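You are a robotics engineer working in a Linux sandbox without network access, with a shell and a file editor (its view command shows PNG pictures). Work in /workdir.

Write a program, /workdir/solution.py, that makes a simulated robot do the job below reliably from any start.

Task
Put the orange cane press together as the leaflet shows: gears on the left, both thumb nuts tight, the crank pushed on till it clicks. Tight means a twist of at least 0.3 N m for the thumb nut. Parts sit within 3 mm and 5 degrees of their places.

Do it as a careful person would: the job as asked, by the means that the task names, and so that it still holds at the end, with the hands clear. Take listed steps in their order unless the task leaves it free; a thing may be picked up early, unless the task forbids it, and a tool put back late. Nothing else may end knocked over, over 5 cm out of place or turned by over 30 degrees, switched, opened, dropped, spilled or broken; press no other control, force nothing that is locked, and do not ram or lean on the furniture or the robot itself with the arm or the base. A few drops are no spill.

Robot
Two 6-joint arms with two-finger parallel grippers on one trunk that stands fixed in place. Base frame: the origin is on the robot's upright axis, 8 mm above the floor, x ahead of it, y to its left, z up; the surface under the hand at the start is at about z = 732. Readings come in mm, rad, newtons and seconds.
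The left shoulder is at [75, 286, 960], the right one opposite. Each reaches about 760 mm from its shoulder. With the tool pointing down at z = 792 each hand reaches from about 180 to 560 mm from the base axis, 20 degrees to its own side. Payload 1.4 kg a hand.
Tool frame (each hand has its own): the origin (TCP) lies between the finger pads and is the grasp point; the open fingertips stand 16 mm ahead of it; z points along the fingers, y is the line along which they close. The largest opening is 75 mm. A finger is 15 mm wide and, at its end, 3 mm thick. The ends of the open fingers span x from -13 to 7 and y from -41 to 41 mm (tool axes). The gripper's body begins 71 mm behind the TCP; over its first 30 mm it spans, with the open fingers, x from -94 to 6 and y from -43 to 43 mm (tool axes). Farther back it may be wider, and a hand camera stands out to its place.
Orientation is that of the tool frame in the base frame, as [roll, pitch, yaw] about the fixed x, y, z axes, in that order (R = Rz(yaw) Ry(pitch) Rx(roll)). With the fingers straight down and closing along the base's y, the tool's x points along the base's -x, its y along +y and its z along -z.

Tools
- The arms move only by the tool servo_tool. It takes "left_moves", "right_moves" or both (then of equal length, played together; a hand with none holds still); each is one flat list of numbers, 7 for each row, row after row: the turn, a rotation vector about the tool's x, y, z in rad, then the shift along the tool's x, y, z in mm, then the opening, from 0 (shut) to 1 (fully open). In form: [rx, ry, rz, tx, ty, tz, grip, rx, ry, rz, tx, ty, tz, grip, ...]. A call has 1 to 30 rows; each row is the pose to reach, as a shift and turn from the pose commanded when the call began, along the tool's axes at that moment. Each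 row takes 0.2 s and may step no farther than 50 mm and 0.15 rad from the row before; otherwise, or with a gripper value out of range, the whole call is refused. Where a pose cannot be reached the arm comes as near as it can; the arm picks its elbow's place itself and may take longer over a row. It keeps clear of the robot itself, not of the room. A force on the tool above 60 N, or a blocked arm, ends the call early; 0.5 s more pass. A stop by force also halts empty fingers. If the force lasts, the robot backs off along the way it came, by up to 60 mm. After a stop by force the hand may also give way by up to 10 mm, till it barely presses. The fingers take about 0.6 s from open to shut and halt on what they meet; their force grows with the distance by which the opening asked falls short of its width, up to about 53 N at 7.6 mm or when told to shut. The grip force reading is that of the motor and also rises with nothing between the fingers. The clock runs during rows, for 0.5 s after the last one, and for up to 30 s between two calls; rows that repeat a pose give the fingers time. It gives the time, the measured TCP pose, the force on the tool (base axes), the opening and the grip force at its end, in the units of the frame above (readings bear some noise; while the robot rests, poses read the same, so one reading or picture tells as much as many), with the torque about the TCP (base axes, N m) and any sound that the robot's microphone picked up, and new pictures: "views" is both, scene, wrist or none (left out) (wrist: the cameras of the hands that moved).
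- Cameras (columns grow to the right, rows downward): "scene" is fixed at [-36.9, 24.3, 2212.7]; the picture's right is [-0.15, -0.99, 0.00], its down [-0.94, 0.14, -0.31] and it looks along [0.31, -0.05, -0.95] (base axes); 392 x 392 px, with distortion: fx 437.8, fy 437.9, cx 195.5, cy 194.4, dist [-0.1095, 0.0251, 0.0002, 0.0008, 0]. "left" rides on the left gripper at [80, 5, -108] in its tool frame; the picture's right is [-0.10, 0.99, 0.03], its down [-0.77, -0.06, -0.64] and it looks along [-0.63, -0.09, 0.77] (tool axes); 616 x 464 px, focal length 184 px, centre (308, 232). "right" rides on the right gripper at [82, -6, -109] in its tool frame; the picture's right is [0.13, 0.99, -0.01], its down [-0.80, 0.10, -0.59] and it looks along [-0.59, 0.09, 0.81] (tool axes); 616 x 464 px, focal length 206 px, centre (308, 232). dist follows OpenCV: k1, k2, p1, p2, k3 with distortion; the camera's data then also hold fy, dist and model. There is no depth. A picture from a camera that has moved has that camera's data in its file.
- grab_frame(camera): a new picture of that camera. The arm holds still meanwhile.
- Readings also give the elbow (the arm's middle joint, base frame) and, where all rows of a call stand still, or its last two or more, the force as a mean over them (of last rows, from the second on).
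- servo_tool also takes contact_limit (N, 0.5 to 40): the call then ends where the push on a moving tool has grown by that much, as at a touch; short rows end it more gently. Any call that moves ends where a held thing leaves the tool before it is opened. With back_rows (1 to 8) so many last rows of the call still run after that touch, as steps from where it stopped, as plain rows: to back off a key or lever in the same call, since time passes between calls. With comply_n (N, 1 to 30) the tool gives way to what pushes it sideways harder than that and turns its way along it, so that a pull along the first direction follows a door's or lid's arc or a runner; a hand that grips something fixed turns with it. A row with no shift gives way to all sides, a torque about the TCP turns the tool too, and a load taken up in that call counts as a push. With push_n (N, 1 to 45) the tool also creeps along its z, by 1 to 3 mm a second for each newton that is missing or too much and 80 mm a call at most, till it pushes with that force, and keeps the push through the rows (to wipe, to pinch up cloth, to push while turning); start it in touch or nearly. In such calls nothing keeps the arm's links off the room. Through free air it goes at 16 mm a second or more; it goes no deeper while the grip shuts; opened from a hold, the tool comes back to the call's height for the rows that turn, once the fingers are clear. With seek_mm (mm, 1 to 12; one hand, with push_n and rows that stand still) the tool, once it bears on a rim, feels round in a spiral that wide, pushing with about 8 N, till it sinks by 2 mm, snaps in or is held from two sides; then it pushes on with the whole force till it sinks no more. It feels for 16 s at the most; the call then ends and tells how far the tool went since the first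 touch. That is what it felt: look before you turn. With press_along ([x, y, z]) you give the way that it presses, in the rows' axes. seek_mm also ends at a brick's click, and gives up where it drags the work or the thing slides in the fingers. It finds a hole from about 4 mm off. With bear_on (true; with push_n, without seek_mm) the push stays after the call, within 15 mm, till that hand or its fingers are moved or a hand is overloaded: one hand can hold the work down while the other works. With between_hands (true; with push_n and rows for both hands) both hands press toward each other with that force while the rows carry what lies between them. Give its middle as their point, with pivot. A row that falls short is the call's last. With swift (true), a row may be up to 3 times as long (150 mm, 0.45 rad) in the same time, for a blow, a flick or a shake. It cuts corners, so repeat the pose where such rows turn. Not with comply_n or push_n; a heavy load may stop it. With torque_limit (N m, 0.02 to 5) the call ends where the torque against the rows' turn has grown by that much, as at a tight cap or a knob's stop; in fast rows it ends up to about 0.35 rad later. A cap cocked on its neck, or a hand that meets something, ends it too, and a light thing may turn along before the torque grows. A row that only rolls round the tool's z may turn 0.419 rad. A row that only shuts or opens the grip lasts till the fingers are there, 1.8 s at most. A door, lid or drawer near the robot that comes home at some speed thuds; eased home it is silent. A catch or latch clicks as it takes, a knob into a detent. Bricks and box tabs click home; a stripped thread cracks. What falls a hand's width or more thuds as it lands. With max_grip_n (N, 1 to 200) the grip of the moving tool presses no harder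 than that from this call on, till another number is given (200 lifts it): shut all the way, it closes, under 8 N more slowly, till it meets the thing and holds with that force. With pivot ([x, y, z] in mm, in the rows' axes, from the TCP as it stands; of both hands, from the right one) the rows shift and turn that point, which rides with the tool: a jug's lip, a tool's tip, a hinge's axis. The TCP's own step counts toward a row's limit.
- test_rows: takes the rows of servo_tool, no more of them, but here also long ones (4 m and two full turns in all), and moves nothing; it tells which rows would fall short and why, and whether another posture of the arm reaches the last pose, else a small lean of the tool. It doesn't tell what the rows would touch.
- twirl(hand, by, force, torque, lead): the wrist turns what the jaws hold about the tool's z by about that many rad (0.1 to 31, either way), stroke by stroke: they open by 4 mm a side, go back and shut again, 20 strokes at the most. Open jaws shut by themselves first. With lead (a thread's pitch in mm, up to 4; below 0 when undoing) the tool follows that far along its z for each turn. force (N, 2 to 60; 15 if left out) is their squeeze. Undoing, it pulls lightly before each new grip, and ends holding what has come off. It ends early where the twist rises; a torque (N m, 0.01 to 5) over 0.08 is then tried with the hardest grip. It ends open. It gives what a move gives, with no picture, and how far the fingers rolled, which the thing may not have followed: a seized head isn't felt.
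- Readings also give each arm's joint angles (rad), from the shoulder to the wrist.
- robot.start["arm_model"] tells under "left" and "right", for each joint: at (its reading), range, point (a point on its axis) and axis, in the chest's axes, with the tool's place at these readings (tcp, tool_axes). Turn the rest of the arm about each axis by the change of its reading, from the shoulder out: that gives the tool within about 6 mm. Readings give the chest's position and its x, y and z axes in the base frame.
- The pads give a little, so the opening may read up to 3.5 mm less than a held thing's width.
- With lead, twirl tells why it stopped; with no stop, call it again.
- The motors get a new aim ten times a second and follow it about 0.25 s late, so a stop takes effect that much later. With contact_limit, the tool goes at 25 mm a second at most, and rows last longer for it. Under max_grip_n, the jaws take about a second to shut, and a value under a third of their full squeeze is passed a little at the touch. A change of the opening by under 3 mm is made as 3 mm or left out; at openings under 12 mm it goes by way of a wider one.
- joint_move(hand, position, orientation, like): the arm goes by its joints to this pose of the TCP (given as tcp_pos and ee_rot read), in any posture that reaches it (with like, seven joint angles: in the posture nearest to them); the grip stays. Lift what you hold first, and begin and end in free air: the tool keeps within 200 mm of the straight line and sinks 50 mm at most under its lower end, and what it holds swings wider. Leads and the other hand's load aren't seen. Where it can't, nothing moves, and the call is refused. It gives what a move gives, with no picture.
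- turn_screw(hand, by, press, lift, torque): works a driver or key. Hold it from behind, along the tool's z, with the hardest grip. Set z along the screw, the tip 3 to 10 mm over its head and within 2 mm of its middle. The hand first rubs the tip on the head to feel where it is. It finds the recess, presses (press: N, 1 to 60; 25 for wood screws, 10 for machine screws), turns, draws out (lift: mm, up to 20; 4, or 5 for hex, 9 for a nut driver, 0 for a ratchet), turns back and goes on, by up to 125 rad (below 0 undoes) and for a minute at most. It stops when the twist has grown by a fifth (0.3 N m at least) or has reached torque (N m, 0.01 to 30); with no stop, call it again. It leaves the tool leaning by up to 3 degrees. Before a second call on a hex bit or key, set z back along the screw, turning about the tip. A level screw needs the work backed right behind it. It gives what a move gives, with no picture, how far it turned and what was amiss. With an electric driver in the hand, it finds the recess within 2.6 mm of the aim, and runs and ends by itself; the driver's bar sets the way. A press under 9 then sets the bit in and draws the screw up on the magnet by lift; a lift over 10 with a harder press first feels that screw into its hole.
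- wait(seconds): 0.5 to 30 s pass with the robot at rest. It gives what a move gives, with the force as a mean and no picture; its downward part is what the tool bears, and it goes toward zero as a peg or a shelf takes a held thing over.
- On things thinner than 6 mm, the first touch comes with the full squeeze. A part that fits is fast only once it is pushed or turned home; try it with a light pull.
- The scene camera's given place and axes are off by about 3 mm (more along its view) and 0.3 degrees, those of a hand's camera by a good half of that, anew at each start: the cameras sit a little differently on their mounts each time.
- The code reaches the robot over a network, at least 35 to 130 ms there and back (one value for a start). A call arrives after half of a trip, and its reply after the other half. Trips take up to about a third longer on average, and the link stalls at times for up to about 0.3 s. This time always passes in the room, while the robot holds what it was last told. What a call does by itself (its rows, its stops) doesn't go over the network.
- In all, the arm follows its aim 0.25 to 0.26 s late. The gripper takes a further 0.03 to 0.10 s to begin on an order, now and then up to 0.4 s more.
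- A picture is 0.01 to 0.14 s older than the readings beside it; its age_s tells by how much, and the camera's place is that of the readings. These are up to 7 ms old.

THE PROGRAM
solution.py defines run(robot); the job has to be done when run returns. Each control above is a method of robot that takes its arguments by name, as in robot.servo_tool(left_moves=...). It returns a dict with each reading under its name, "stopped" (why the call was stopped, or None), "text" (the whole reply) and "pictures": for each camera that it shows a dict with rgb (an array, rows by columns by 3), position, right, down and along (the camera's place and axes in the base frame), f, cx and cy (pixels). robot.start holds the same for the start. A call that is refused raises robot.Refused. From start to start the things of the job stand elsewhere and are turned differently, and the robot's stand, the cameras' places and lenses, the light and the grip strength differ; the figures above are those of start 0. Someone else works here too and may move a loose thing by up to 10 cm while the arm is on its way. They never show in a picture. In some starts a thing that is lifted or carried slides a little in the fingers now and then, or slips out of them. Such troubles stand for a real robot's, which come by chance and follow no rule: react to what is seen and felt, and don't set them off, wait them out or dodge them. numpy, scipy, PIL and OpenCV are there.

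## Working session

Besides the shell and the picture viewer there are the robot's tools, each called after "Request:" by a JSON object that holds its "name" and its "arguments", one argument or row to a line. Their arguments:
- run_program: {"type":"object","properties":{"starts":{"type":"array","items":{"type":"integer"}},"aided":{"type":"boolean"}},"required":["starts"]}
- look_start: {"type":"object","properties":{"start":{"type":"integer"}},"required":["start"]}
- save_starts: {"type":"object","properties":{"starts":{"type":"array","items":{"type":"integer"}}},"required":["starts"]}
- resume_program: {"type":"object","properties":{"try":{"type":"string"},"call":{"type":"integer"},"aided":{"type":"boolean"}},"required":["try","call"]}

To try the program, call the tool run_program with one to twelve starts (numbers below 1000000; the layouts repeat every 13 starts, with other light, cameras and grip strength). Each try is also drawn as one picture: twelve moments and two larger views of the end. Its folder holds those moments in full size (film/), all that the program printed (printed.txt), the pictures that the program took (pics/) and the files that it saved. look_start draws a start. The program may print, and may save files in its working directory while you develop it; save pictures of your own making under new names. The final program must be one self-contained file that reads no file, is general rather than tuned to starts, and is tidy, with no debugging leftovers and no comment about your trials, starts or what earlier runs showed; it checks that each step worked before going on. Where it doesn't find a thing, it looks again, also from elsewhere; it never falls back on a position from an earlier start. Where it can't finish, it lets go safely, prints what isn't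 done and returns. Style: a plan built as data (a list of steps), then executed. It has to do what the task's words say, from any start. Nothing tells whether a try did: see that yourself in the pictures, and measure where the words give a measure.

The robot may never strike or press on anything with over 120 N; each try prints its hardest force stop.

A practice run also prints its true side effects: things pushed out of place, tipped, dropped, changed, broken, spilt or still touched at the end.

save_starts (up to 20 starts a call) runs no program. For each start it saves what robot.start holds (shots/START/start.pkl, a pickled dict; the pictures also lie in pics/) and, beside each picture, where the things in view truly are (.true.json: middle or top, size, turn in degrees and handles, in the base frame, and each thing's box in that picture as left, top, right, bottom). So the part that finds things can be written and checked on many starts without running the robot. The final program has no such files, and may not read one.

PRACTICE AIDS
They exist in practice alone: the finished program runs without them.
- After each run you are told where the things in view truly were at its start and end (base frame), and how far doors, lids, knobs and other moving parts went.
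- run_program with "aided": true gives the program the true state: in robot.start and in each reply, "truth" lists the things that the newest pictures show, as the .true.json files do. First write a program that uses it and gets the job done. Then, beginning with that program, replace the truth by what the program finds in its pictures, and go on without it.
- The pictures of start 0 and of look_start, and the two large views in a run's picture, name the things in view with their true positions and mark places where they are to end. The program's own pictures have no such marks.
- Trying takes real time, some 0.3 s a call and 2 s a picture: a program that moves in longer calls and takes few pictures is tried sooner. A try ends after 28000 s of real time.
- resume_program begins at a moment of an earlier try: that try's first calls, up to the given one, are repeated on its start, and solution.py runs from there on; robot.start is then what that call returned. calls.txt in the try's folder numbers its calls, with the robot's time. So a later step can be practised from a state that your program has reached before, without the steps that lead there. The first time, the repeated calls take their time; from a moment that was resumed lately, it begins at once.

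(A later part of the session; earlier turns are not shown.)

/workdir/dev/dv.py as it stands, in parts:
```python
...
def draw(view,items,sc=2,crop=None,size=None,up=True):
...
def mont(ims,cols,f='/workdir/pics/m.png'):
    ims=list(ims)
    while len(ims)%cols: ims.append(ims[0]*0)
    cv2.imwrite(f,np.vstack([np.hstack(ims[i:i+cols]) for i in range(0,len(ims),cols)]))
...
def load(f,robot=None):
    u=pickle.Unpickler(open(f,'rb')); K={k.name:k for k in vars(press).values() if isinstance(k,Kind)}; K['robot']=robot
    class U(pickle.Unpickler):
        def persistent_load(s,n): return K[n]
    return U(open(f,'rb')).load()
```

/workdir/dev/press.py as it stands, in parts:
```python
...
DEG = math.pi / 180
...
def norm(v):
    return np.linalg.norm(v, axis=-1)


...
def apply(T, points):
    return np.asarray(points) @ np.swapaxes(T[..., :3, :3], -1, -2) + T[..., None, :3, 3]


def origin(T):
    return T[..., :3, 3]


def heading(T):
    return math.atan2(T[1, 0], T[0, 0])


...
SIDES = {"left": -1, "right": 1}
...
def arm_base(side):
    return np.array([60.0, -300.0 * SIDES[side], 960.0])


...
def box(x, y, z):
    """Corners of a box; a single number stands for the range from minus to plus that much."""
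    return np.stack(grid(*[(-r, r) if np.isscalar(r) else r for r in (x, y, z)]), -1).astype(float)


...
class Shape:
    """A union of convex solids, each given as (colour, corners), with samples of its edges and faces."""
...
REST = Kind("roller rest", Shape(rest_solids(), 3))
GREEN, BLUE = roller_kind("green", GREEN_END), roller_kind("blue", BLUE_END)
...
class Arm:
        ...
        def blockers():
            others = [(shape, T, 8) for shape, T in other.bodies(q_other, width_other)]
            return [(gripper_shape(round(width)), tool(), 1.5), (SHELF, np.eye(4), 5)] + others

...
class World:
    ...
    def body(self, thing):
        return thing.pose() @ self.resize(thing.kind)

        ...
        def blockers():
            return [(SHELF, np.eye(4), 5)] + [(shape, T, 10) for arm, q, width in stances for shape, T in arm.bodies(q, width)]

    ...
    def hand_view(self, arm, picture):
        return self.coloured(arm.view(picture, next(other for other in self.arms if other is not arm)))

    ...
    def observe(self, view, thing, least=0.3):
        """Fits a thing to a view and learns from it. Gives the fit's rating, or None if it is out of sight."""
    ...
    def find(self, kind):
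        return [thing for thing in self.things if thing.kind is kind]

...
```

```bash
cd /workdir && cat src/p9_*.py; cat dev/harness.py dev/cfg.py dev/ed.py dev/ov.py dev/lag.py dev/dv.py dev/pl.py dev/build.py
```

```text
# ------------------------------------------------------------------------------------- the work

SURVEY = ((-15, 340, 1020, 5), (5, 430, 1060, 28), (35, 420, 1060, 25), (55, 350, 1020, 5))
MOST_MOVES = 10
PARKED = (-70, 290, 1040, 15)


def stance(side, inwards, radius, height, tilt):
    """Joint angles for a tool place that is given round the arm's own base, in degrees and mm."""
    azimuth = SIDES[side] * inwards * DEG
    x, y, _ = arm_base(side) + radius * turn("z", azimuth)[:3, 0]
    return inverse(side, tool_pose((x, y, height), azimuth, tilt * DEG))


class Worker:
    """Looks, moves and fetches things."""

    def __init__(self, robot):
        self.robot, self.belief = robot, Filter()
        self.hands = [Hand(robot, side, self.belief) for side in SIDES]
        self.world = World(self.belief, self.hands, robot.start["pictures"]["scene"])
        self.busy = None

    def scene(self):
        return self.world.scene_view(self.robot.grab_frame(camera="scene")["pictures"]["scene"])

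    def begin(self):
        """Lifts both arms and swings them aside."""
        for hand in self.hands:
            hand.rest_here()
            lifted, parked = hand.q - (0, 0.35, 0, 0, 0, 0), stance(hand.side, *PARKED)
            hand.glide([lifted, np.r_[parked[0], lifted[1:]], parked], opening=FULL_OPENING)
            hand.rest_here()

    def survey(self):
        """Looks over the table with all cameras, and finds the frame and whatever is not known yet."""
        world, views = self.world, [self.scene()]
        for hand in self.hands:
            for place in SURVEY:
                hand.glide([stance(hand.side, *place)])
                views.insert(1, world.hand_view(hand, hand.picture()))
            hand.glide([stance(hand.side, *place) for place in (SURVEY[2], SURVEY[1], PARKED)])
        world.frame = world.discover(views[:1], FRAME, (np.abs(AREA_X - 480) < 230) & (np.abs(AREA_Y) < 350))
        for view in views:
            world.observe(view, world.frame, 0.5)
        world.find_table_top(views)
        for kind in ON_THE_TABLE:
            thing = world.discover(views, kind, world.table_top)
            for view in views * (thing is not None):
                world.observe(view, thing)
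            if kind is BLUE:
                world.find_rest(views)

    def go(self, hand, q, opening=None):
        """Takes a hand to a posture by a clear way, once the other one has made room."""
        if self.busy not in (None, hand):
            self.park()
        self.busy = hand
        hand.glide(Room(self.world, hand).route(q, max(hand.width, opening or 0)), opening=opening)

    def park(self):
        if self.busy:
            self.go(self.busy, stance(self.busy.side, *PARKED))
        self.busy = None

    def look(self, hand, subject=None):
        """Takes a picture with a hand's camera and learns from the things near it, but for the subject."""
        world = self.world
        view = world.hand_view(hand, hand.picture())
        hand.forget_views()
        for thing in world.things:
            if thing is world.frame:
                world.observe(view, thing, 0.45)
            elif thing is not subject and thing.kind.grips and thing.carrier is world.table and norm(origin(thing.pose() - view.pose())) < 330:
                self.belief.loosen(thing.place, world.lying(thing.place.value, 0.7, 0.02))
                world.observe(view, thing, 0.5)
        return view

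    def look_at(self, thing, hand):
        """Takes a picture from where a hand's camera sees the thing well."""
        world, body = self.world, self.world.body(thing)
        room, middle = Room(world, hand), apply(body, [thing.kind.shape.centre])[0]
        bearing = math.atan2(*(middle - arm_base(hand.side))[1::-1])
        back, aside, up, tilt, roll = grid((-40, 20, 80), (-90, -45, 0, 45, 90), (70, 120, 170, 220), (0.2, 0.55), (-0.9, 0, 0.9))
        tools = shift(*middle) @ turn("z", bearing) @ tool_pose((-back, aside, up), 0, tilt, roll)
        others = [(other.kind.bulk, world.body(other), -0.5) for other in world.things if other is not thing]
        points, normals, _ = (values[::5] for values in thing.kind.shape.faces)
        points, normals = apply(body, points), normals @ body[:3, :3].T
        costs = room.strain(tools, 0 * Z) / 2
        for i in np.flatnonzero(np.isfinite(costs)):
            camera = tools[i] @ hand.lens
            rays = points - origin(camera)
            seen = in_sight(origin(camera), points, others + [(gripper_shape(FULL_OPENING), tools[i], 3)]) & (unit(rays) @ camera[:3, 2] > 0.7)
            area = (seen * np.maximum(-(unit(rays) * normals).sum(1), 0)).mean() * (150 / max(norm(rays).mean(), 150))**2
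            costs[i] += 0.5 / (area + 0.01) + norm((hand.joints(tools[i]) - hand.q) * LEVERS) / 300
        _, choice = cheapest(costs, lambda i: np.inf if room.freedom(hand.joints(tools[i]), FULL_OPENING) < 20 else 0, 300)
        if choice is None:
            raise Setback(f"the {thing.kind.name} cannot be looked at")
        self.go(hand, hand.joints(tools[choice]), FULL_OPENING)
        return self.look(hand, thing)

    def look_at_load(self, hand, thing):
        """Sees how the thing sits in the fingers, as it may have slid."""
        view = self.look(hand, thing)
        for slack in (1, 5):
            self.belief.loosen(thing.place, twist_spread(slack * np.array([1, 0.1, 1]), slack * np.array([0.005, 0.04, 0.005]), inv(thing.place.value)))
            if (self.world.observe(view, thing) or 0) >= 0.3:
                return
        raise Setback(f"the {thing.kind.name} is not seen in the fingers")

    def pick(self, thing, planner):
        """Goes over a thing, makes sure of its place, grips it and lifts it."""
        world, choice = self.world, planner.best_grip(thing, self.busy)
        if choice is None:
            raise Setback(f"the {thing.kind.name} cannot be gripped")
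        hand, number = choice
        grip, opening = planner.grips[number], planner.opening(number)
        tool = thing.pose() @ grip
        self.go(hand, hand.joints(raised(tool, way_out(tool))), FULL_OPENING)
        if not world.confirm([self.look(hand, thing)], thing):
            raise Setback(f"the {thing.kind.name} is not where it was")
        tool = thing.pose() @ grip
        hand.glide(hand.line(hand.pose(), raised(tool, way_out(tool, 40)), raised(tool, way_out(tool, 4))), 12, opening)
        if hand.settle(tool, tolerance(1.3, 1.5, 1.3, 2), axes=tool) > 3:
            hand.slide(raised(tool, way_out(tool)))
            raise Setback(f"the fingers did not get to the {thing.kind.name}")
        hand.grip(0)
        if not -3.5 < hand.width - planner.widths[number] < 3.5:
            hand.grip(opening)
            hand.slide(raised(tool, way_out(tool)))
            raise Setback(f"the fingers missed the {thing.kind.name}")
        place = inv(hand.pose()) @ thing.pose()
        off = untwist(place @ grip) * (1, 0, 1, 0, 1, 0)
        place = twist(off) @ inv(grip)
        world.hand_over(thing, hand, place, twist_spread((2.5, 0.7, 2.5), (0.015, 0.06, 0.015), inv(place)))
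        hand.slide(raised(tool, way_out(tool)))

    def set_down(self, hand, thing, spot):
        """Puts the held thing on the table."""
        world = self.world
        self.go(hand, hand.joints(raised(spot, 45 * Z) @ inv(thing.place.value)))
        self.look_at_load(hand, thing)
        hand.slide(*(raised(spot, height * Z) @ inv(thing.place.value) for height in (25, 3)))
        hand.settle(spot, tolerance(6, 6, 1.2, 2.5), thing.place.value, tries=5)
        place = inv(world.table.pose()) @ spot
        place = shift(*(origin(thing.pose()) - origin(spot))[:2]) @ place
        hand.grip(hand.width + 20)
        world.hand_over(thing, world.table, place, world.lying(place, 3, 0.08))
        hand.slide(raised(hand.pose(), way_out(hand.pose())))

    def line_up(self, hand, thing, step, release):
        """Brings the held thing just before the mouth of its seat. Gives its poses on the way in, by the way left."""
        world = self.world

        def on_way(left):
            return world.frame.pose() @ world.sized(raised(step.releases[release], max(left - step.drops[release], 0) * step.direction))

        self.go(hand, hand.joints(on_way(step.entry + step.hover) @ inv(thing.place.value)))
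        self.look_at_load(hand, thing)
        hand.slide(*(on_way(step.entry + spare) @ inv(thing.place.value) for spare in (0.8 * step.hover, 8)))
        for _ in range(3):
            self.look_at_load(hand, thing)
            before = thing.pose()
            miss = hand.settle(on_way(step.entry + 5), step.aim, thing.place.value, world.frame.pose())
            if miss < 1 and norm(origin(thing.pose() - before)) < 4:
                break
        return on_way

    def let_go(self, hand, thing, step, on_way):
        world = self.world
        place = world.sized(step.seat)
        out = on_way(step.entry + step.hover) @ inv(thing.place.value)
        hand.grip(hand.width + 12)
        world.hand_over(thing, world.frame, place, twist_spread(1.5, 0.03))
        hand.slide(out)

    def lower_in(self, hand, thing, step, release):
        """Lowers the held thing into its seat and lets it go."""
        on_way = self.line_up(hand, thing, step, release)
        grip = inv(thing.place.value)
        hand.slide(on_way(step.entry - 14) @ grip, mm=4)
        hand.slide(on_way(0) @ grip, mm=8)
        miss = hand.settle(on_way(0), tolerance(4, 4, 1.5, 4), thing.place.value, self.world.frame.pose(), 4)
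        if miss > 4:
            hand.slide(on_way(step.entry + step.hover) @ grip)
            raise Setback(f"the {thing.kind.name} did not go in")
        self.let_go(hand, thing, step, on_way)

    def check_seat(self, thing, step):
        world = self.world
        rating = world.observe(self.look_at(thing, self.busy), thing, 0.2)
        off = origin(thing.place.value - world.sized(step.seat))
        print("  seat", rating, off)
        thing.fitted = True

    def advance(self, step, planner):
        """Does the next thing that the step needs. Tells whether the step is done."""
        world = self.world
        parts = [thing for thing in world.find(step.kind) if not thing.fitted]
        if not parts:
            self.park()
            world.discover([self.scene()], step.kind, world.table_top)
            return False
        thing = min(parts, key=lambda part: (part.carrier is world.table, norm(origin(part.pose() - world.frame.pose()))))
        if thing.carrier is world.table:
            self.pick(thing, planner)
        elif thing.carrier is world.frame:
            step.finish(self, thing, step)
        else:
            self.look_at_load(thing.carrier, thing)
            release, spot = planner.best_place(thing)
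            if spot is None:
                step.fit(self, thing.carrier, thing, step, release)
            else:
                self.set_down(thing.carrier, thing, spot)
        return thing.fitted

    def carry_out(self, step):
        planner = Planner(self.world, step)
        for _ in range(MOST_MOVES):
            try:
                if self.advance(step, planner):
                    return True
            except Setback as setback:
                print(f"{step.title}: {setback}")
                self.recover()
        return False

    def recover(self):
        for thing in list(self.world.things):
            if thing.carrier in self.hands and thing.carrier.width < 0.3 and thing.kind is not PAN:
                self.world.things.remove(thing)
                self.belief.remove(thing.place)


# ------------------------------------------------------------------------------------- the plan

@dataclass(eq=False)
class Step:
    """One part to fit. It comes to its `seat` in the frame against `direction`, and meets its guides `entry` before.

    It is lined up there within `aim`, held in one of the `attitudes`, and let go one of the `drops` short of the seat.
    """
    title: str
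    kind: Kind
    seat: np.ndarray
    attitudes: np.ndarray
    entry: float
    aim: np.ndarray
    hover: float = 38
    drops: tuple = (0,)
    direction: tuple = (0, 0, 1)
    fit: callable = Worker.lower_in
    finish: callable = Worker.check_seat

    def __post_init__(self):
        self.direction = np.array(self.direction, float)
        which, self.drops = grid(np.arange(len(self.attitudes)), self.drops)
        self.releases = raised(self.seat @ self.attitudes[which], self.drops[:, None] * self.direction)


EITHER_WAY = turn("z", np.array([0, math.pi]))
ANY_TURN = np.arange(0, 360, 15) * DEG
FAR_EDGE_UP = np.vstack([shift(-55) @ turn("y", -tilt * DEG) @ shift(55) @ EITHER_WAY for tilt in (25, 30)])


def bearing_steps(kind, height, drops):
    return [Step(f"{side} {kind.name}", kind, shift(0, -SIDES[side] * CHEEK_Y, height), EITHER_WAY, POST_TOP - height,
                 tolerance(1.0, 0.4, 2.0, 1.2), drops=drops) for side in SIDES]


def roller_step(kind, height):
    return Step(kind.name, kind, shift(z=height), turn("y", ANY_TURN), 22, tolerance(2.0, 1.0, 2.5, 1.5), STUD_TOP - height + 20, (0, 5))


def nut_step(side):
    seat = shift(SIDES[side] * STUD_X, -SIDES[side] * CHEEK_Y, POST_TOP + PLATE_THICKNESS)
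    return Step(f"{side} thumb nut", NUT, seat, turn("z", ANY_TURN), STUD_TOP - seat[2, 3], tolerance(0.5, 0.5, 2.0, 1.5), 25, (12,))


PLAN = [
    Step("juice pan", PAN, shift(z=BASE_TOP), FAR_EDGE_UP, POST_TOP - BASE_TOP, tolerance(2.0, 1.0, 3.0, 1.5), 25, (2,)),
    *bearing_steps(BRASS, SLOT_FOOT, (16, 24, 32, 40, 48)),
    roller_step(GREEN, GREEN_AXIS),
    *bearing_steps(WHITE, GREEN_AXIS, (0, 8, 16, 24)),
    roller_step(BLUE, BLUE_AXIS),
    *bearing_steps(BLACK, BLUE_AXIS, (8, 14)),
    Step("top plate", PLATE, shift(z=POST_TOP), EITHER_WAY, STUD_TOP - POST_TOP, tolerance(0.5, 0.5, 2.0, 0.6), 25),
    *map(nut_step, SIDES),
    Step("crank", CRANK, shift(0, 18 - BLUE_END, BLUE_AXIS), turn("y", np.arange(-90, 91, 15) * DEG), 18,
         tolerance(0.5, 2.0, 0.5, 1.0), 25, direction=(0, -1, 0)),
]
from dv import *
import traceback,json
class Proxy:
    def __init__(s,r): s.r=r; s.start=r.start; s.Refused=r.Refused; s.n=0; s.L=[]; s.truth=None; s.clock=0
    def __getattr__(s,name):
        def f(**k):
            s.n+=1; o=getattr(s.r,name)(**k); s.L.append((s.n,name,k,{a:b for a,b in o.items() if a!='pictures'}))
            if o.get('truth') and o.get('pictures'): s.truth=o['truth']
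            s.clock=o.get('clock',s.clock)
            for l in o['text'].split('\n'):
                if any(x in l.lower() for x in('sound','heard','click','thud','crack')): print(f'   [{s.n}] !!',l[:200])
            return o
        return f
def install(P,cfg):
    def trace(cls,name,fmt):
        f=getattr(cls,name)
        def g(*a,**k):
            n=P.n; r=f(*a,**k); t=fmt(r,*a,**k)
            if t: print(f'  [{n}-{P.n}] {name}',t)
            return r
        setattr(cls,name,g)
    def fs(r,h,goal,within,point=np.eye(4),axes=np.eye(4),*a,**k): return f'{r:.1f} '+str((np.kron(np.eye(2),axes[:3,:3].T)@difference(h.pose()@point,goal)*np.repeat([1,1/DEG],3)).round(1))+f' F{h.force.round()}'
    trace(Hand,'settle',fs)
    trace(Hand,'grip',lambda r,h,o,*a,**k:f'{o:.0f} -> {h.width}')
    trace(Hand,'play',lambda r,h,*a,**k:P.A.append((P.n,h.side,h.aim,h.q,h.force,h.moment,h.width,h.drag.copy())))
    trace(Planner,'best_grip',lambda r,p,t,*a:r and f'{r[0].side} cost {p.cost:.1f} at {origin(t.pose()).round()} tilt {math.acos(-(t.pose()@p.grips[r[1]])[2,2])/DEG:.0f}')
    ob=World.observe; P.A=[]; os.makedirs('ov',exist_ok=True)
    def observe(w,v,t,*a,**k):
        b=inv(w.frame.pose())@t.pose(); r=ob(w,v,t,*a,**k); who=sys._getframe(1).f_code.co_name
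        if t is w.frame: v.fr=r
        if who not in('look','survey') and not who.startswith('<'):
            d=difference(inv(w.frame.pose())@t.pose(),b)*np.repeat([1,1/DEG],3); R=lambda x:'-' if x is None else '%.2f'%x
            print(f'  [{P.n}] {who} {R(r)} frame {R(getattr(v,"fr",None))} moved {d.round(1)}')
            cv2.imwrite(f'ov/{P.n}.jpg',label(draw(v,[(x.kind.shape,w.body(x),w.blockers(v,x)) for x in [t]+[x for x in w.things if x is w.frame or x.carrier is w.frame and x is not t]],3,crop=60,size=(520,520)),f'{P.n} {who} {R(r)}'))
        return r
    World.observe=observe
def run(robot):
    sys.stdout=open('log.txt','w',buffering=1); cfg={}; exec(open('/workdir/dev/cfg.py').read(),globals(),cfg); P=Proxy(robot); install(P,cfg); t0=time.process_time()
    adv=Worker.advance
    def advance(w,step,planner):
        save((w,PLAN.index(step),P.n),f's{P.n}.pkl'); print(f'[{P.n}] {step.title} t={P.clock:.0f} cpu={time.process_time()-t0:.0f}'); return adv(w,step,planner)
    Worker.advance=advance
    try:
        if cfg.get('RESUME'): w,first,P.n=load('/workdir/runs/'+cfg['RESUME'],P)
        else: w,first=Worker(P),0; w.begin(); w.survey(); print('scale',w.world.scale,origin(w.world.frame.pose()),[(t.kind.name[:5],round(getattr(t,'rating',0),2)) for t in w.world.things])
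        if 'pre' in cfg: cfg['pre'](w,P)
        for i in cfg.get('STEPS',range(99)):
            if first<=i<len(PLAN) and not w.carry_out(PLAN[i]): print('GAVE UP'); break
        save((w,i+1 if 'i' in dir() else first,P.n),f's{P.n}.pkl'); print('END',P.n,P.clock,time.process_time()-t0)
        if 'post' in cfg: cfg['post'](w,P)
    except Exception: traceback.print_exc(file=sys.stdout)
    pickle.dump((P.L,P.A),open('L.pkl','wb'))
STEPS=range(4)
import glob
def sub(k,a,b):
    f=glob.glob(f'/workdir/src/p{k}_*.py')[0] if len(str(k))==1 else k
    s=open(f).read(); assert s.count(a)==1,(f,a[:60],s.count(a)); open(f,'w').write(s.replace(a,b))
def cut(k,a,b,new):
    "replace from the start of a up to (not including) b"
    f=glob.glob(f'/workdir/src/p{k}_*.py')[0] if len(str(k))==1 else k
    s=open(f).read(); assert s.count(a)==1,(f,a[:60],s.count(a)); i=s.index(a); j=s.index(b,i+1) if b else len(s); open(f,'w').write(s[:i]+new+s[j:])
from dv import *
d=glob.glob(f'/workdir/runs/{sys.argv[1]}*')[0]; ns=sys.argv[2:] or sorted((os.path.basename(f)[:-4] for f in glob.glob(d+'/ov/*')),key=int)
c=min(len(ns),3) if len(ns)<=6 else 4 if len(ns)<=12 else 6; s=min(520,1500//c)
mont([cv2.resize(cv2.imread(f'{d}/ov/{n}.jpg'),(s,s),interpolation=cv2.INTER_AREA) for n in ns],c)
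from dv import *
d=glob.glob(f'/workdir/runs/{sys.argv[1]}*')[0]; L,A=pickle.load(open(d+'/L.pkl','rb'))
R=[range(int(a.split('-')[0]),int(a.split('-')[-1])+1) for a in sys.argv[2:]]
np.set_printoptions(precision=1)
for n,s,aim,q,F,M,wd,drag in A:
    if any(n in r for r in R): print(n,'lag',(aim-q)/DEG,'tcp',origin(forward(s,q)),'F',F,'tau',jacobian(s,q).T@np.r_[F/1000,M])
import types,io,press,pickle,glob,time,sys,os
os.environ['OPENBLAS_NUM_THREADS']='1'
from press import *
np.set_printoptions(precision=2,suppress=True,linewidth=200)
def draw(view,items,sc=2,crop=None,size=None,up=True):
    im=cv2.resize((255*(view.rgb[...,::-1]/255.)**0.8).astype(np.uint8),None,fx=sc,fy=sc,interpolation=cv2.INTER_CUBIC); first=None
    for k,it in enumerate(items):
        sh,T=it[:2]; C=inv(view.pose())@T; e=sh.edges_seen(origin(inv(C)),2000); P=apply(C,e[:,0])
        if len(it)>2 and isinstance(it[2],list): P=P[in_sight(np.zeros(3),P,[(b,inv(view.pose())@Tb,m) for b,Tb,m in it[2]])]
        uv=view.project(P); uv=uv[(P[:,2]>10)&view.contains(uv)]
        if first is None: first=uv
        for p in uv: cv2.circle(im,tuple(np.round(((p+.5)*sc-.5)*16).astype(int)),12,(255,0,255) if k==0 else (255,255,0),-1,cv2.LINE_AA,4)
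    if crop and len(first):
        c=(first.min(0)+first.max(0))/2; r=max((first.max(0)-first.min(0)).max()/2+crop,25)
        im=cv2.warpAffine(im,np.array([[1,0,(r-c[0])*sc],[0,1,(r-c[1])*sc]]),(int(2*r*sc),)*2)
    if size: im=cv2.resize(im,size,interpolation=cv2.INTER_AREA)
    return np.ascontiguousarray(im[::-1,::-1]) if view.distortion is None and up else im
def mont(ims,cols,f='/workdir/pics/m.png'):
    ims=list(ims)
    while len(ims)%cols: ims.append(ims[0]*0)
    cv2.imwrite(f,np.vstack([np.hstack(ims[i:i+cols]) for i in range(0,len(ims),cols)]))
def label(im,t): cv2.putText(im,t,(3,14),0,.5,(0,0,0),3); cv2.putText(im,t,(3,14),0,.5,(0,255,255),1); return im
def centre(w,t): return apply(w.body(t),[t.kind.shape.centre])[0]
def terr(w,t,truth):
    c=centre(w,t); m=[x for x in truth if t.kind.name in x['name']]
    if not m: return None,None
    x=min(m,key=lambda x:norm(c-x['centre'])); return c-x['centre'],(heading(t.pose())/DEG-x['yaw']+45)%90-45

class Pk(pickle.Pickler):
    def persistent_id(s,o):
        if isinstance(o,Kind): return o.name
        if isinstance(o,types.SimpleNamespace) or type(o).__name__=='Proxy': return 'robot'
def save(o,f): Pk(open(f,'wb')).dump(o)
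def load(f,robot=None):
    u=pickle.Unpickler(open(f,'rb')); K={k.name:k for k in vars(press).values() if isinstance(k,Kind)}; K['robot']=robot
    class U(pickle.Unpickler):
        def persistent_load(s,n): return K[n]
    return U(open(f,'rb')).load()
from dv import *
for n in sys.argv[1:]:
    w=load(f'w{n}.pkl'); t0=time.time(); o=[]
    for a in w.arms: a.q=stance(a.side,*PARKED)
    for st in PLAN:
        p=Planner(w,st); t=[t for t in w.find(st.kind) if not t.fitted][0]; s=st.title.replace('left','L').replace('right','R')[:7]+':'
        for leg in range(4):
            c=p.best_grip(t)
            if c is None: s+=f' NOGRIP({origin(t.pose())[0]:.0f},{origin(t.pose())[1]:.0f},seat {p.seat_costs.min():.1f})'; break
            h,g=c; h.q=h.joints(t.pose()@p.grips[g]); h.width=p.widths[g]; t.carrier=h; t.place.value=inv(p.grips[g]); tl=lambda T:round(math.acos(-T[2,2])/DEG)
            s+=f' {h.side[0]}[{p.cost:.1f}]{tl(h.pose())}'
            try: k,T=p.best_place(t); seat=T is None; T=p.seats()[0][k] if seat else T
            except Setback: s+=' NOPLACE'; break
            finally: h.q=stance(h.side,*PARKED)
            s+=f'>{tl(T@p.grips[g])}'
            if seat: s+=f'd{st.drops[k]:.0f}'; break
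            t.carrier=w.table; t.place.value=inv(w.table.pose())@T
        t.carrier=w.frame; t.place.value=w.sized(st.seat); t.fitted=True; o.append(s)
    print(n,' | '.join(o),round(time.time()-t0),flush=True)
import glob
open('/workdir/dev/press.py','w').write('\n\n'.join(open(f).read() for f in sorted(glob.glob('/workdir/src/p*.py'))))
```

View /workdir/start0/pics/000_scene.png

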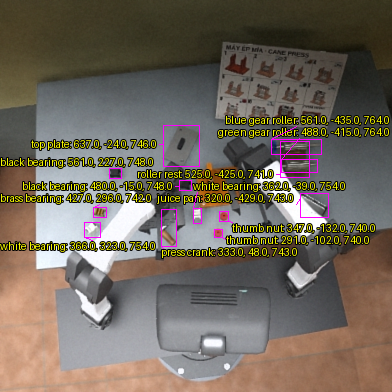

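```bash
cd /workdir && ls runs; ls runs/015*/ runs/015*/pics runs/015*/film; cat runs/015*/log.txt; cat dev/sv.py dev/zoom.py
```

```text
002_start5
003_start0
005_start4
007_start43
008_start43
009_start43
010_start17
010_start30
010_start43
011_start43
012_start17
012_start43
012_start5
012_start8
013_start17
013_start43
014_start130
014_start131
014_start132
014_start133
014_start134
014_start135
014_start136
014_start137
014_start138
014_start139
014_start140
014_start142
015_start130
016_start130
016_start131
016_start135
runs/015_start130/:
L.pkl
calls.txt
film
film.png
log.txt
ov
pics
printed.txt
s113.pkl
s115.pkl
s128.pkl
s151.pkl
s153.pkl
s166.pkl
s171.pkl
s172.pkl
s173.pkl
s174.pkl
s175.pkl
s176.pkl
s179.pkl
s180.pkl
s181.pkl
s29.pkl
s35.pkl
s51.pkl
s77.pkl
s79.pkl
s92.pkl
solution.py

runs/015_start130/film:
00_0s.png
01_19s.png
02_43s.png
03_75s.png
04_94s.png
05_120s.png
06_142s.png
07_172s.png
08_203s.png
09_226s.png
10_269s.png
11_316s.png

runs/015_start130/pics:
000_left.json
000_left.png
000_right.json
000_right.png
000_scene.json
000_scene.png
011_scene.json
011_scene.png
013_left.json
013_left.png
016_left.json
016_left.png
018_left.json
018_left.png
020_left.json
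020_left.png
025_right.json
025_right.png
028_right.json
028_right.png
030_right.json
030_right.png
032_right.json
032_right.png
038_right.json
038_right.png
044_right.json
044_right.png
047_right.json
047_right.png
049_right.json
049_right.png
054_right.json
054_right.png
064_right.json
064_right.png
066_right.json
066_right.png
068_right.json
068_right.png
079_right.json
079_right.png
082_right.json
082_right.png
096_right.json
096_right.png
099_right.json
099_right.png
112_right.json
112_right.png
115_right.json
115_right.png
117_right.json
117_right.png
126_right.json
126_right.png
137_right.json
137_right.png
140_right.json
140_right.png
153_right.json
153_right.png
156_right.json
156_right.png
158_right.json
158_right.png
167_right.json
167_right.png
180_right.json
180_right.png
182_right.json
182_right.png
195_right.json
195_right.png
198_right.json
198_right.png
200_right.json
200_right.png
201_right.json
201_right.png
202_right.json
202_right.png
203_right.json
203_right.png
204_right.json
204_right.png
205_right.json
205_right.png
206_right.json
206_right.png
208_right.json
208_right.png
209_right.json
209_right.png
210_right.json
210_right.png
scale 0.9674601978577174 [ 455.43 -164.04  725.56] [('frame', np.float64(0.75)), ('leafl', np.float64(0.76)), ('thumb', np.float64(1.23)), ('thumb', np.float64(1.16)), ('top p', np.float64(0.95)), ('green', np.float64(0.68)), ('blue ', np.float64(0.67)), ('rolle', 0), ('juice', np.float64(0.55)), ('black', np.float64(1.05)), ('black', np.float64(1.04)), ('crank', np.float64(0.91)), ('brass', np.float64(0.76)), ('brass', np.float64(0.67)), ('white', np.float64(0.58)), ('white', np.float64(0.37))]
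[29] juice pan t=54 cpu=15
  [29-29] best_grip right cost 4.7 at [ 304. -434.  725.] tilt 0
  [31] confirm 0.56 frame 1.22 moved [ 8.1 -4.9 -0.4 -0.1 -0.3  0.5]
  [32-33] settle 0.7 [ 0.6 -0.5  0.9  0.4  0.2  0. ] F[ 1. -0. -0.]
  [33-34] grip 0 -> 2.3
[35] juice pan t=82 cpu=18
  [36] look_at_load 0.57 frame 1.27 moved [-0.3 -3.6 -3.  -0.5 -2.4  0.5]
  [38] look_at_load 0.56 frame 0.84 moved [-0.7 -0.2  0.3 -1.8  0.7 -0.5]
  [40] look_at_load 0.57 frame 0.88 moved [-0.6 -0.2  0.4 -0.1  0.5  0.1]
  [40-43] settle 0.5 [-0.5 -0.3  0.3  0.1  0.7 -0. ] F[ 0. -0. -0.]
  [44] look_at_load 0.57 frame 0.95 moved [-0.4 -0.2  0.3 -0.1  0.1 -0.1]
  [44-44] settle 0.8 [-0.4 -0.8  0.5 -0.1  0.7 -0.1] F[ 0. -0. -0.]
  [46-50] settle 10.7 [12.5  0.9 16.1  1.1 -3.7 -0.4] F[-1. -0.  6.]
juice pan: the juice pan did not go in
[51] juice pan t=114 cpu=20
  [52] look_at_load 0.13 frame 0.84 moved [0. 0. 0. 0. 0. 0.]
  [52] look_at_load 0.53 frame 0.84 moved [  1.9  -2.3  -2.4 -17.9  -1.1  -7.1]
  [54] look_at_load 0.49 frame 0.76 moved [ 0.5  2.  -0.4  1.  -0.2  0.2]
  [56] look_at_load 0.47 frame 0.75 moved [ 0.1  0.4 -0.1  0.2 -0.   0. ]
  [56-64] settle 1.4 [ 0.2  0.4 -4.3  0.2  0.3  0.3] F[ 0. -0. -2.]
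  [65] look_at_load 0.46 frame 0.79 moved [ 0.1  0.  -0.1 -0.1  0.  -0.1]
  [65-67] settle 1.0 [ 1.5 -1.   1.5  0.   0.1  0.1] F[ 0. -0. -1.]
  [68] look_at_load 0.45 frame 0.81 moved [ 0. -0. -0.  0. -0. -0.]
  [68-68] settle 0.9 [ 1.8 -0.9  1.7 -0.   0.1  0. ] F[ 0. -0. -1.]
  [71-75] settle 3.7 [ 2.9  5.5  5.6  1.9 -2.2  0.3] F[1. 1. 3.]
  [75-76] grip 14 -> 14.4
[77] juice pan t=154 cpu=23
  [79] check_seat 0.47 frame 0.76 moved [-0.2  0.3 -0.2  0.6  1.1  0.8]
  seat 0.4677423043506045 [-0.25  0.29 -0.24]
[79] left brass bearing t=156 cpu=24
  [79-79] best_grip right cost 4.5 at [383. 173. 726.] tilt 25
  [81] confirm 0.81 frame - moved [-0.8 -0.1  0.   0.   0.  -0.1]
  [82-90] settle 2.0 [-2.6 -0.9 -0.7 -0.6 -1.4  0.1] F[-2. -3.  1.]
  [90-91] grip 0 -> 24.2
[92] left brass bearing t=177 cpu=25
  [93] look_at_load 0.80 frame - moved [-3.   0.4  1.  -0.   0.6  0.1]
  [95] look_at_load 1.04 frame 0.67 moved [-0.   0.1  0.1  0.  -0.1  0. ]
  [97] look_at_load 0.94 frame 0.78 moved [-0.3 -0.   0.2 -0.1  0.6 -0. ]
  [97-104] settle 0.8 [ 0.5  0.1 -1.6 -0.2  0.7  0.1] F[ 1.  1. -1.]
  [105] look_at_load 0.92 frame 0.76 moved [-0.1 -0.   0.1 -0.1  0.1 -0. ]
  [105-105] settle 0.7 [ 0.7 -0.1 -1.4 -0.3  0.8  0.1] F[ 1.  1. -1.]
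  [107-111] settle 2.2 [-0.4 -0.5  3.3  0.2  0.3  0.1] F[-0. -0.  6.]
  [111-112] grip 36 -> 35.9
[113] left brass bearing t=206 cpu=27
  [115] check_seat 0.70 frame - moved [-0.4  0.9 -0.2 -0.1 -0.1  0.7]
  seat 0.698911954989966 [-0.39  0.87 -0.2 ]
[115] right brass bearing t=208 cpu=28
  [115-115] best_grip right cost 6.4 at [432. 289. 727.] tilt 50
  [117] confirm 0.88 frame - moved [-1.  -0.3  0.2  0.1  0.  -0.4]
  [118-126] settle 1.9 [-2.4  0.3 -0.7 -0.2 -1.7  0.1] F[-2. -4.  4.]
  [126-127] grip 0 -> 23.8
[128] right brass bearing t=232 cpu=29
  [129] look_at_load 1.01 frame - moved [-1.8 -2.2  3.5  0.8 -1.2 -0.1]
  [131] look_at_load 0.91 frame 0.88 moved [ 1.2  0.1 -0.9  0.2  1.  -0.2]
  [133] look_at_load 0.81 frame 1.00 moved [ 0.3  0.1 -0.2  0.2 -0.1 -0. ]
  [133-141] settle 1.4 [-0.1  0.4 -0.  -1.7  0.5 -0.2] F[-0. -1.  0.]
  [142] look_at_load 0.97 frame 1.01 moved [ 0.6  0.1 -0.   0.2  0.1 -0.1]
  [142-144] settle 1.0 [ 0.4  0.4  0.2 -0.8  0.6 -0.7] F[-0. -0.  1.]
  [146-149] settle 0.2 [-0.4  0.2 -0.3 -0.3 -0.6 -0.1] F[-0. -1. -0.]
  [149-150] grip 36 -> 35.9
[151] right brass bearing t=270 cpu=31
  [153] check_seat 0.69 frame 0.87 moved [ 1.1 -0.   0.1 -0.3  1.8  2.4]
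  seat 0.6893912086208983 [ 1.12 -0.02  0.1 ]
[153] green gear roller t=273 cpu=32
  [153-153] best_grip right cost 2.6 at [ 479. -435.  759.] tilt 30
  [155] confirm 0.49 frame 0.75 moved [0. 0. 0. 0. 0. 0.]
  [155] confirm 0.49 frame 0.75 moved [ 2.  -0.1 -0.   0.1 -0.   3.3]
  [156-164] settle 0.7 [ 0.2 -1.   0.1  0.2  0.4 -0.1] F[ 0. -1.  0.]
  [164-165] grip 0 -> 42.1
[166] green gear roller t=296 cpu=35
  [167] look_at_load 0.33 frame 0.54 moved [-0.8  0.1  0.3  0.4  0.1 -0. ]
   [168] !! heard: thud, thud
  [169] look_at_load 0.35 frame 0.35 moved [ 0.4  1.4 -1.8  1.1 -0.1  0.1]
  [171] look_at_load 0.05 frame 0.05 moved [0. 0. 0. 0. 0. 0.]
  [171] look_at_load 0.04 frame 0.05 moved [0. 0. 0. 0. 0. 0.]
green gear roller: the green gear roller is not seen in the fingers
[171] green gear roller t=305 cpu=37
  [172] look_at_load 0.14 frame 0.52 moved [0. 0. 0. 0. 0. 0.]
  [172] look_at_load -0.26 frame 0.52 moved [0. 0. 0. 0. 0. 0.]
green gear roller: the green gear roller is not seen in the fingers
[172] green gear roller t=305 cpu=37
  [173] look_at_load -0.31 frame 0.64 moved [0. 0. 0. 0. 0. 0.]
  [173] look_at_load -0.30 frame 0.64 moved [0. 0. 0. 0. 0. 0.]
green gear roller: the green gear roller is not seen in the fingers
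[173] green gear roller t=305 cpu=38
  [174] look_at_load -0.08 frame 0.65 moved [0. 0. 0. 0. 0. 0.]
  [174] look_at_load -0.41 frame 0.65 moved [0. 0. 0. 0. 0. 0.]
green gear roller: the green gear roller is not seen in the fingers
[174] green gear roller t=305 cpu=38
  [175] look_at_load 0.19 frame 0.64 moved [0. 0. 0. 0. 0. 0.]
  [175] look_at_load -0.43 frame 0.64 moved [0. 0. 0. 0. 0. 0.]
green gear roller: the green gear roller is not seen in the fingers
[175] green gear roller t=305 cpu=38
  [176] look_at_load 0.04 frame 0.64 moved [0. 0. 0. 0. 0. 0.]
  [176] look_at_load 0.26 frame 0.64 moved [0. 0. 0. 0. 0. 0.]
green gear roller: the green gear roller is not seen in the fingers
[176] green gear roller t=305 cpu=39
  [177] look_at_load -0.01 frame 0.64 moved [0. 0. 0. 0. 0. 0.]
  [177] look_at_load 0.39 frame 0.64 moved [-1.6 41.3  0.4 -5.  -0.1 -8.1]
  [179] look_at_load 0.18 frame 0.14 moved [0. 0. 0. 0. 0. 0.]
  [179] look_at_load 0.09 frame 0.14 moved [0. 0. 0. 0. 0. 0.]
green gear roller: the green gear roller is not seen in the fingers
[179] green gear roller t=315 cpu=40
  [180] look_at_load 0.11 frame 0.14 moved [0. 0. 0. 0. 0. 0.]
  [180] look_at_load -0.11 frame 0.14 moved [0. 0. 0. 0. 0. 0.]
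green gear roller: the green gear roller is not seen in the fingers
[180] green gear roller t=315 cpu=41
  [181] look_at_load -0.13 frame 0.18 moved [0. 0. 0. 0. 0. 0.]
  [181] look_at_load -0.02 frame 0.18 moved [0. 0. 0. 0. 0. 0.]
green gear roller: the green gear roller is not seen in the fingers
GAVE UP
END 181 314.8 40.95063632
from dv import *
def survey(f,verbose=True):
    D=pickle.load(open(f,'rb')); st=D['start']; B=Filter(); t0=time.time()
    arms=[Hand(types.SimpleNamespace(start=st),s,B) for s in SIDES]; w=World(B,arms,st['pictures']['scene']); views=[]; truth=list(st['truth'])
    for l in D['L'][:9]:
        for a in arms: a.take(l['r'])
        views.append(w.scene_view(l['pic']) if l['camera']=='scene' else w.hand_view(arms[l['camera']=='right'],l['pic'])); truth+=l['truth'] or []
    fr=w.frame=w.discover(views[:1],FRAME,(AREA_X>250)&(AREA_X<700)&(abs(AREA_Y)<350)); R=lambda r:None if r is None else round(float(r),2)
    print(f[-9:-6],'frame',R(fr.rating),R(min(w.observe(views[k],fr,0.5) or 9 for k in (0,4,3,2,1,8,7,6,5))),end=' ')
    o=[]; w.find_table_top(views); t=w.things[-1]; e,y=terr(w,t,truth); o.append(f"{t.kind.name[:5]} {t.rating:.2f} "+('' if e is None else f"{norm(e[:2]):.0f}mm {y:.0f}d"))
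    for k in ON_THE_TABLE:
        if k is PAN: w.find_rest(views); e,y=terr(w,w.things[-1],truth); o.append('rest '+('' if e is None else f"{norm(e[:2]):.0f}mm {y:.0f}d"))
        t=w.discover(views,k,w.table_top,least=-1)
        if t is None: o.append(k.name+' MISSING'); continue
        rs=[w.observe(v,t) for v in views] if k is not LEAFLET else [0]; e,y=terr(w,t,truth)
        o.append(f"{k.name[:5]} {t.rating:.2f}/{np.median([r for r in rs if r is not None] or [0]):.2f} "+('' if e is None else f"{norm(e[:2]):.0f}mm "))
    print(' '.join(o),'   table',R(w.table.height.value[0]-min(t['foot_top_z'][0] for t in truth)),'scale',round(w.scale-max(max(t['size']) for t in truth if 'blue' in t['name'])/186,3),R(time.time()-t0))
    if verbose:
        for a in arms: print('  ',a.offsets.value/DEG,a.sag.value[1:4]/DEG,untwist(a.skew.value)*np.repeat([1,1/DEG],3))
    [a.forget_views() for a in arms]; save(w,f'/workdir/dev/w{int(f[-9:-6])%13}.pkl')
    return w,views
if __name__=='__main__':
    for n in sys.argv[1:]: w,views=survey(glob.glob(f'../runs/014_start{n}/S.pkl')[0],len(sys.argv)<5)
    mont([draw(v,[(t.kind.shape,w.body(t),w.blockers(v,t)) for t in w.things]+v.blockers(),3 if v.distortion is not None else 2,size=(980,740)) for v in [views[k] for k in (0,4,5,8)]],2)
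import sys,cv2,numpy as np
# zoom.py scale file:x0,y0,x1,y1 ...  raw pixel coords, with grid ticks; shown upright
sc=int(sys.argv[1]);ims=[]
for a in sys.argv[2:]:
    f,c=a.split(':');x0,y0,x1,y1=map(int,c.split(','))
    im=cv2.imread(f)[y0:y1,x0:x1]
    im=(255*(im/255.)**0.7).astype(np.uint8)
    im=cv2.resize(im,None,fx=sc,fy=sc,interpolation=cv2.INTER_CUBIC)
    for x in range((x0+19)//20*20,x1,20):
        cv2.putText(im,str(x),(int((x-x0+.5)*sc)-12,10),0,0.4,(0,255,255))
        for y in range((y0+19)//20*20,y1,20): cv2.circle(im,(int((x-x0+.5)*sc),int((y-y0+.5)*sc)),1,(255,0,255),-1)
    for y in range((y0+19)//20*20,y1,20): cv2.putText(im,str(y),(0,int((y-y0+.5)*sc)+4),0,0.4,(0,255,255))
    ims.append(im)
H=max(i.shape[0] for i in ims)
cv2.imwrite('/workdir/pics/m.png',np.hstack([np.pad(i,((0,H-i.shape[0]),(0,4),(0,0))) for i in ims]))
```

```bash
cd /workdir && python3 - <<'E'
import cv2,numpy as np
ims=[cv2.imread(f'runs/015_start130/pics/{n}_right.png')[::-1,::-1] for n in (182,195,198,201,208,210)]
ims=[(255*(i/255.)**0.75).astype(np.uint8) for i in ims]
cv2.imwrite('pics/m.png',np.vstack([np.hstack(ims[:3]),np.hstack(ims[3:])]))
E
```

```text
(no output)
```

View /workdir/pics/m.png

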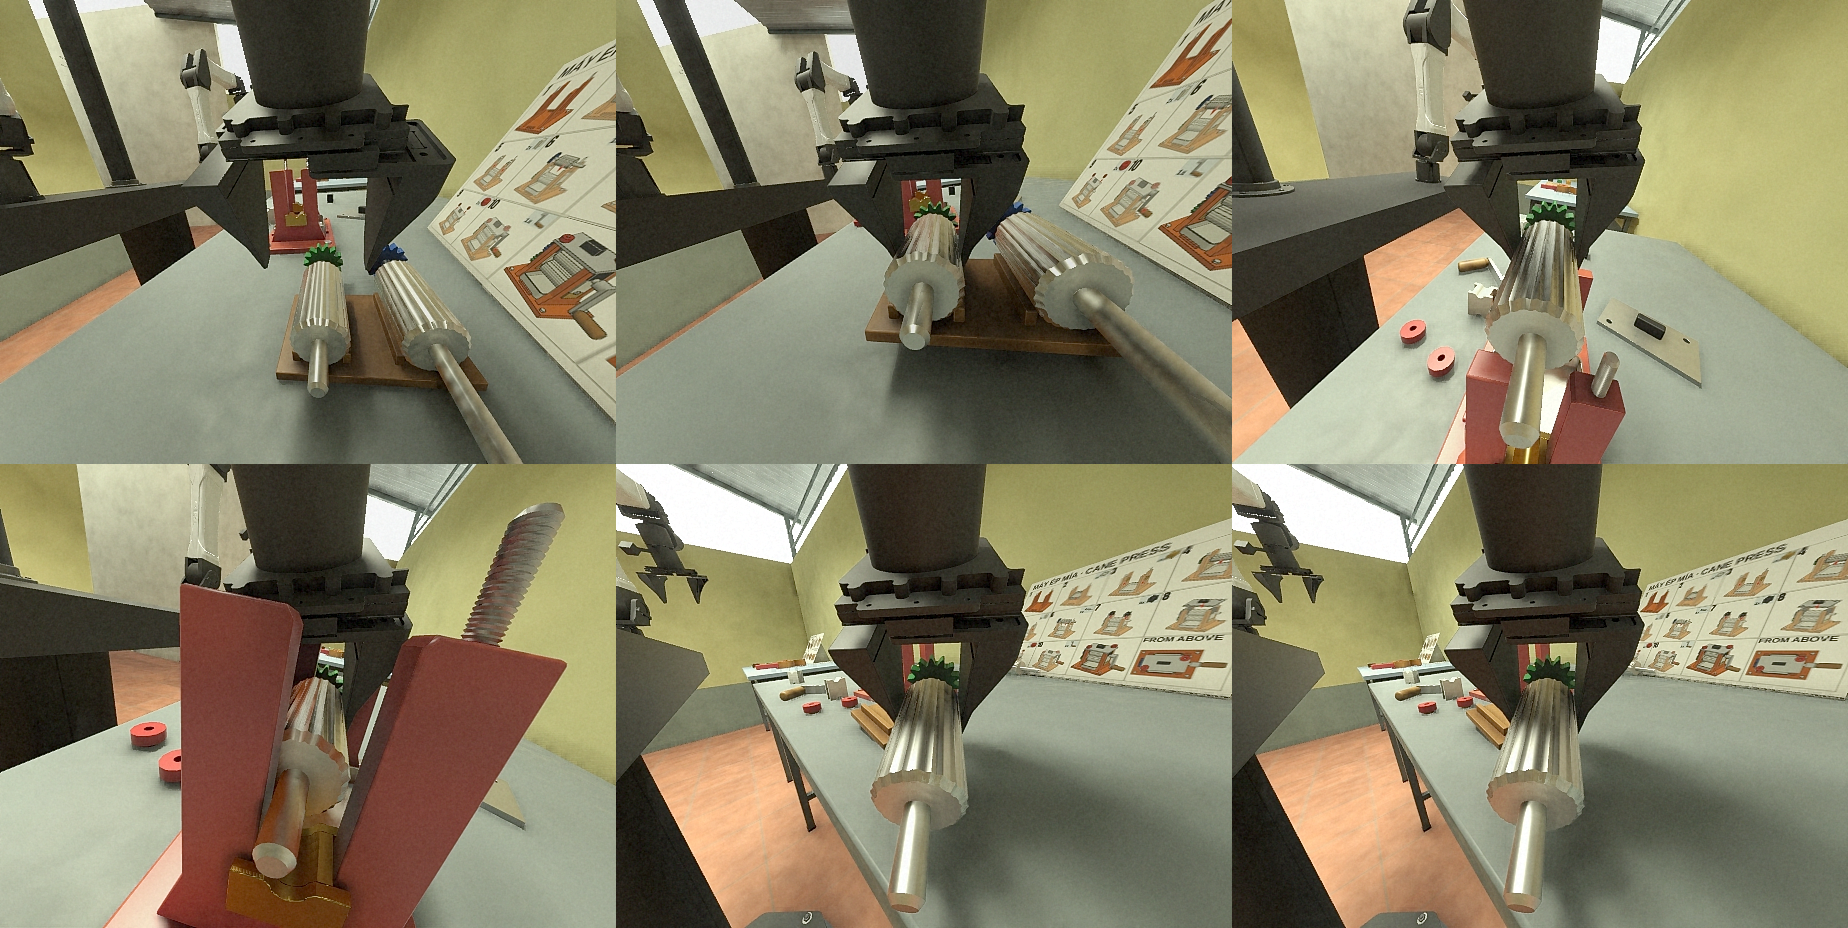

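```bash
cd /workdir/dev && cat >> dv.py <<'E'
def loadpic(f):
    import json
    d=json.load(open(f[:-4]+'.json')); d['rgb']=np.ascontiguousarray(cv2.imread(f)[...,::-1]); return d
E
cat > t3.py <<'E'
from dv import *
W,_,_=load('../runs/015_start130/s153.pkl'); w=W.world; h=W.hands[1]
p=loadpic('../runs/015_start130/pics/182_right.png'); print({k:v for k,v in p.items() if k!='rgb'}); h.width=75
v=w.hand_view(h,p); g=w.find(GREEN)[0]; b=w.find(BLUE)[0]; r=w.find(REST)[0]
print([w.observe(v,t,0.1) for t in (w.frame,g,b,r)])
a=draw(v,[(t.kind.shape,w.body(t),w.blockers(v,t)) for t in (r,g,b)],6,crop=10,size=(900,900))
b2=draw(v,[(Shape([('dark',box(72,46,(0,18)))],300),w.body(r))],6,crop=10,size=(900,900))
mont([a],1)
for n in range(13):
    if n!=11:
        w=load(f'w{n}.pkl'); F=w.body(w.frame); S=apply(F,[(-29,58,173),(29,-58,173)])
        print(n,origin(F).round(),round(heading(F)/DEG),[[round(norm((s-arm_base(k))[:2])) for k in SIDES] for s in S])
E
python3 t3.py
```

```text
{'position': [478.2, -565.3, 877.7], 'right': [-0.9993, 0.0193, 0.0298], 'down': [0.0343, 0.3141, 0.9488], 'along': [0.009, 0.9492, -0.3145], 'f': 190.7, 'cx': 308.0, 'cy': 232.0, 'age_s': 0.08}
[np.float64(0.7457822352009066), np.float64(0.4938413965623415), np.float64(0.3359310444492758), np.float64(0.39345421201037517)]
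0 [ 453. -164.  726.] -3 [[549, 416], [669, 426]]
1 [ 475. -140.  745.] 3 [[544, 439], [665, 458]]
2 [ 495. -153.  725.] -6 [[567, 462], [691, 467]]
3 [ 473. -105.  741.] 1 [[519, 458], [639, 464]]
4 [351.  60. 742.] -1 [[324, 492], [433, 440]]
5 [479. -35. 739.] 1 [[476, 506], [600, 496]]
6 [510. -34. 743.] 43 [[497, 484], [625, 567]]
7 [ 396. -166.  737.] -4 [[517, 366], [635, 368]]
8 [418.  -4. 731.] 0 [[413, 483], [529, 455]]
9 [506. -75. 731.] 4 [[524, 500], [643, 507]]
10 [ 506. -141.  748.] 6 [[568, 463], [688, 491]]
12 [ 432. -105.  733.] -4 [[488, 431], [613, 420]]
```

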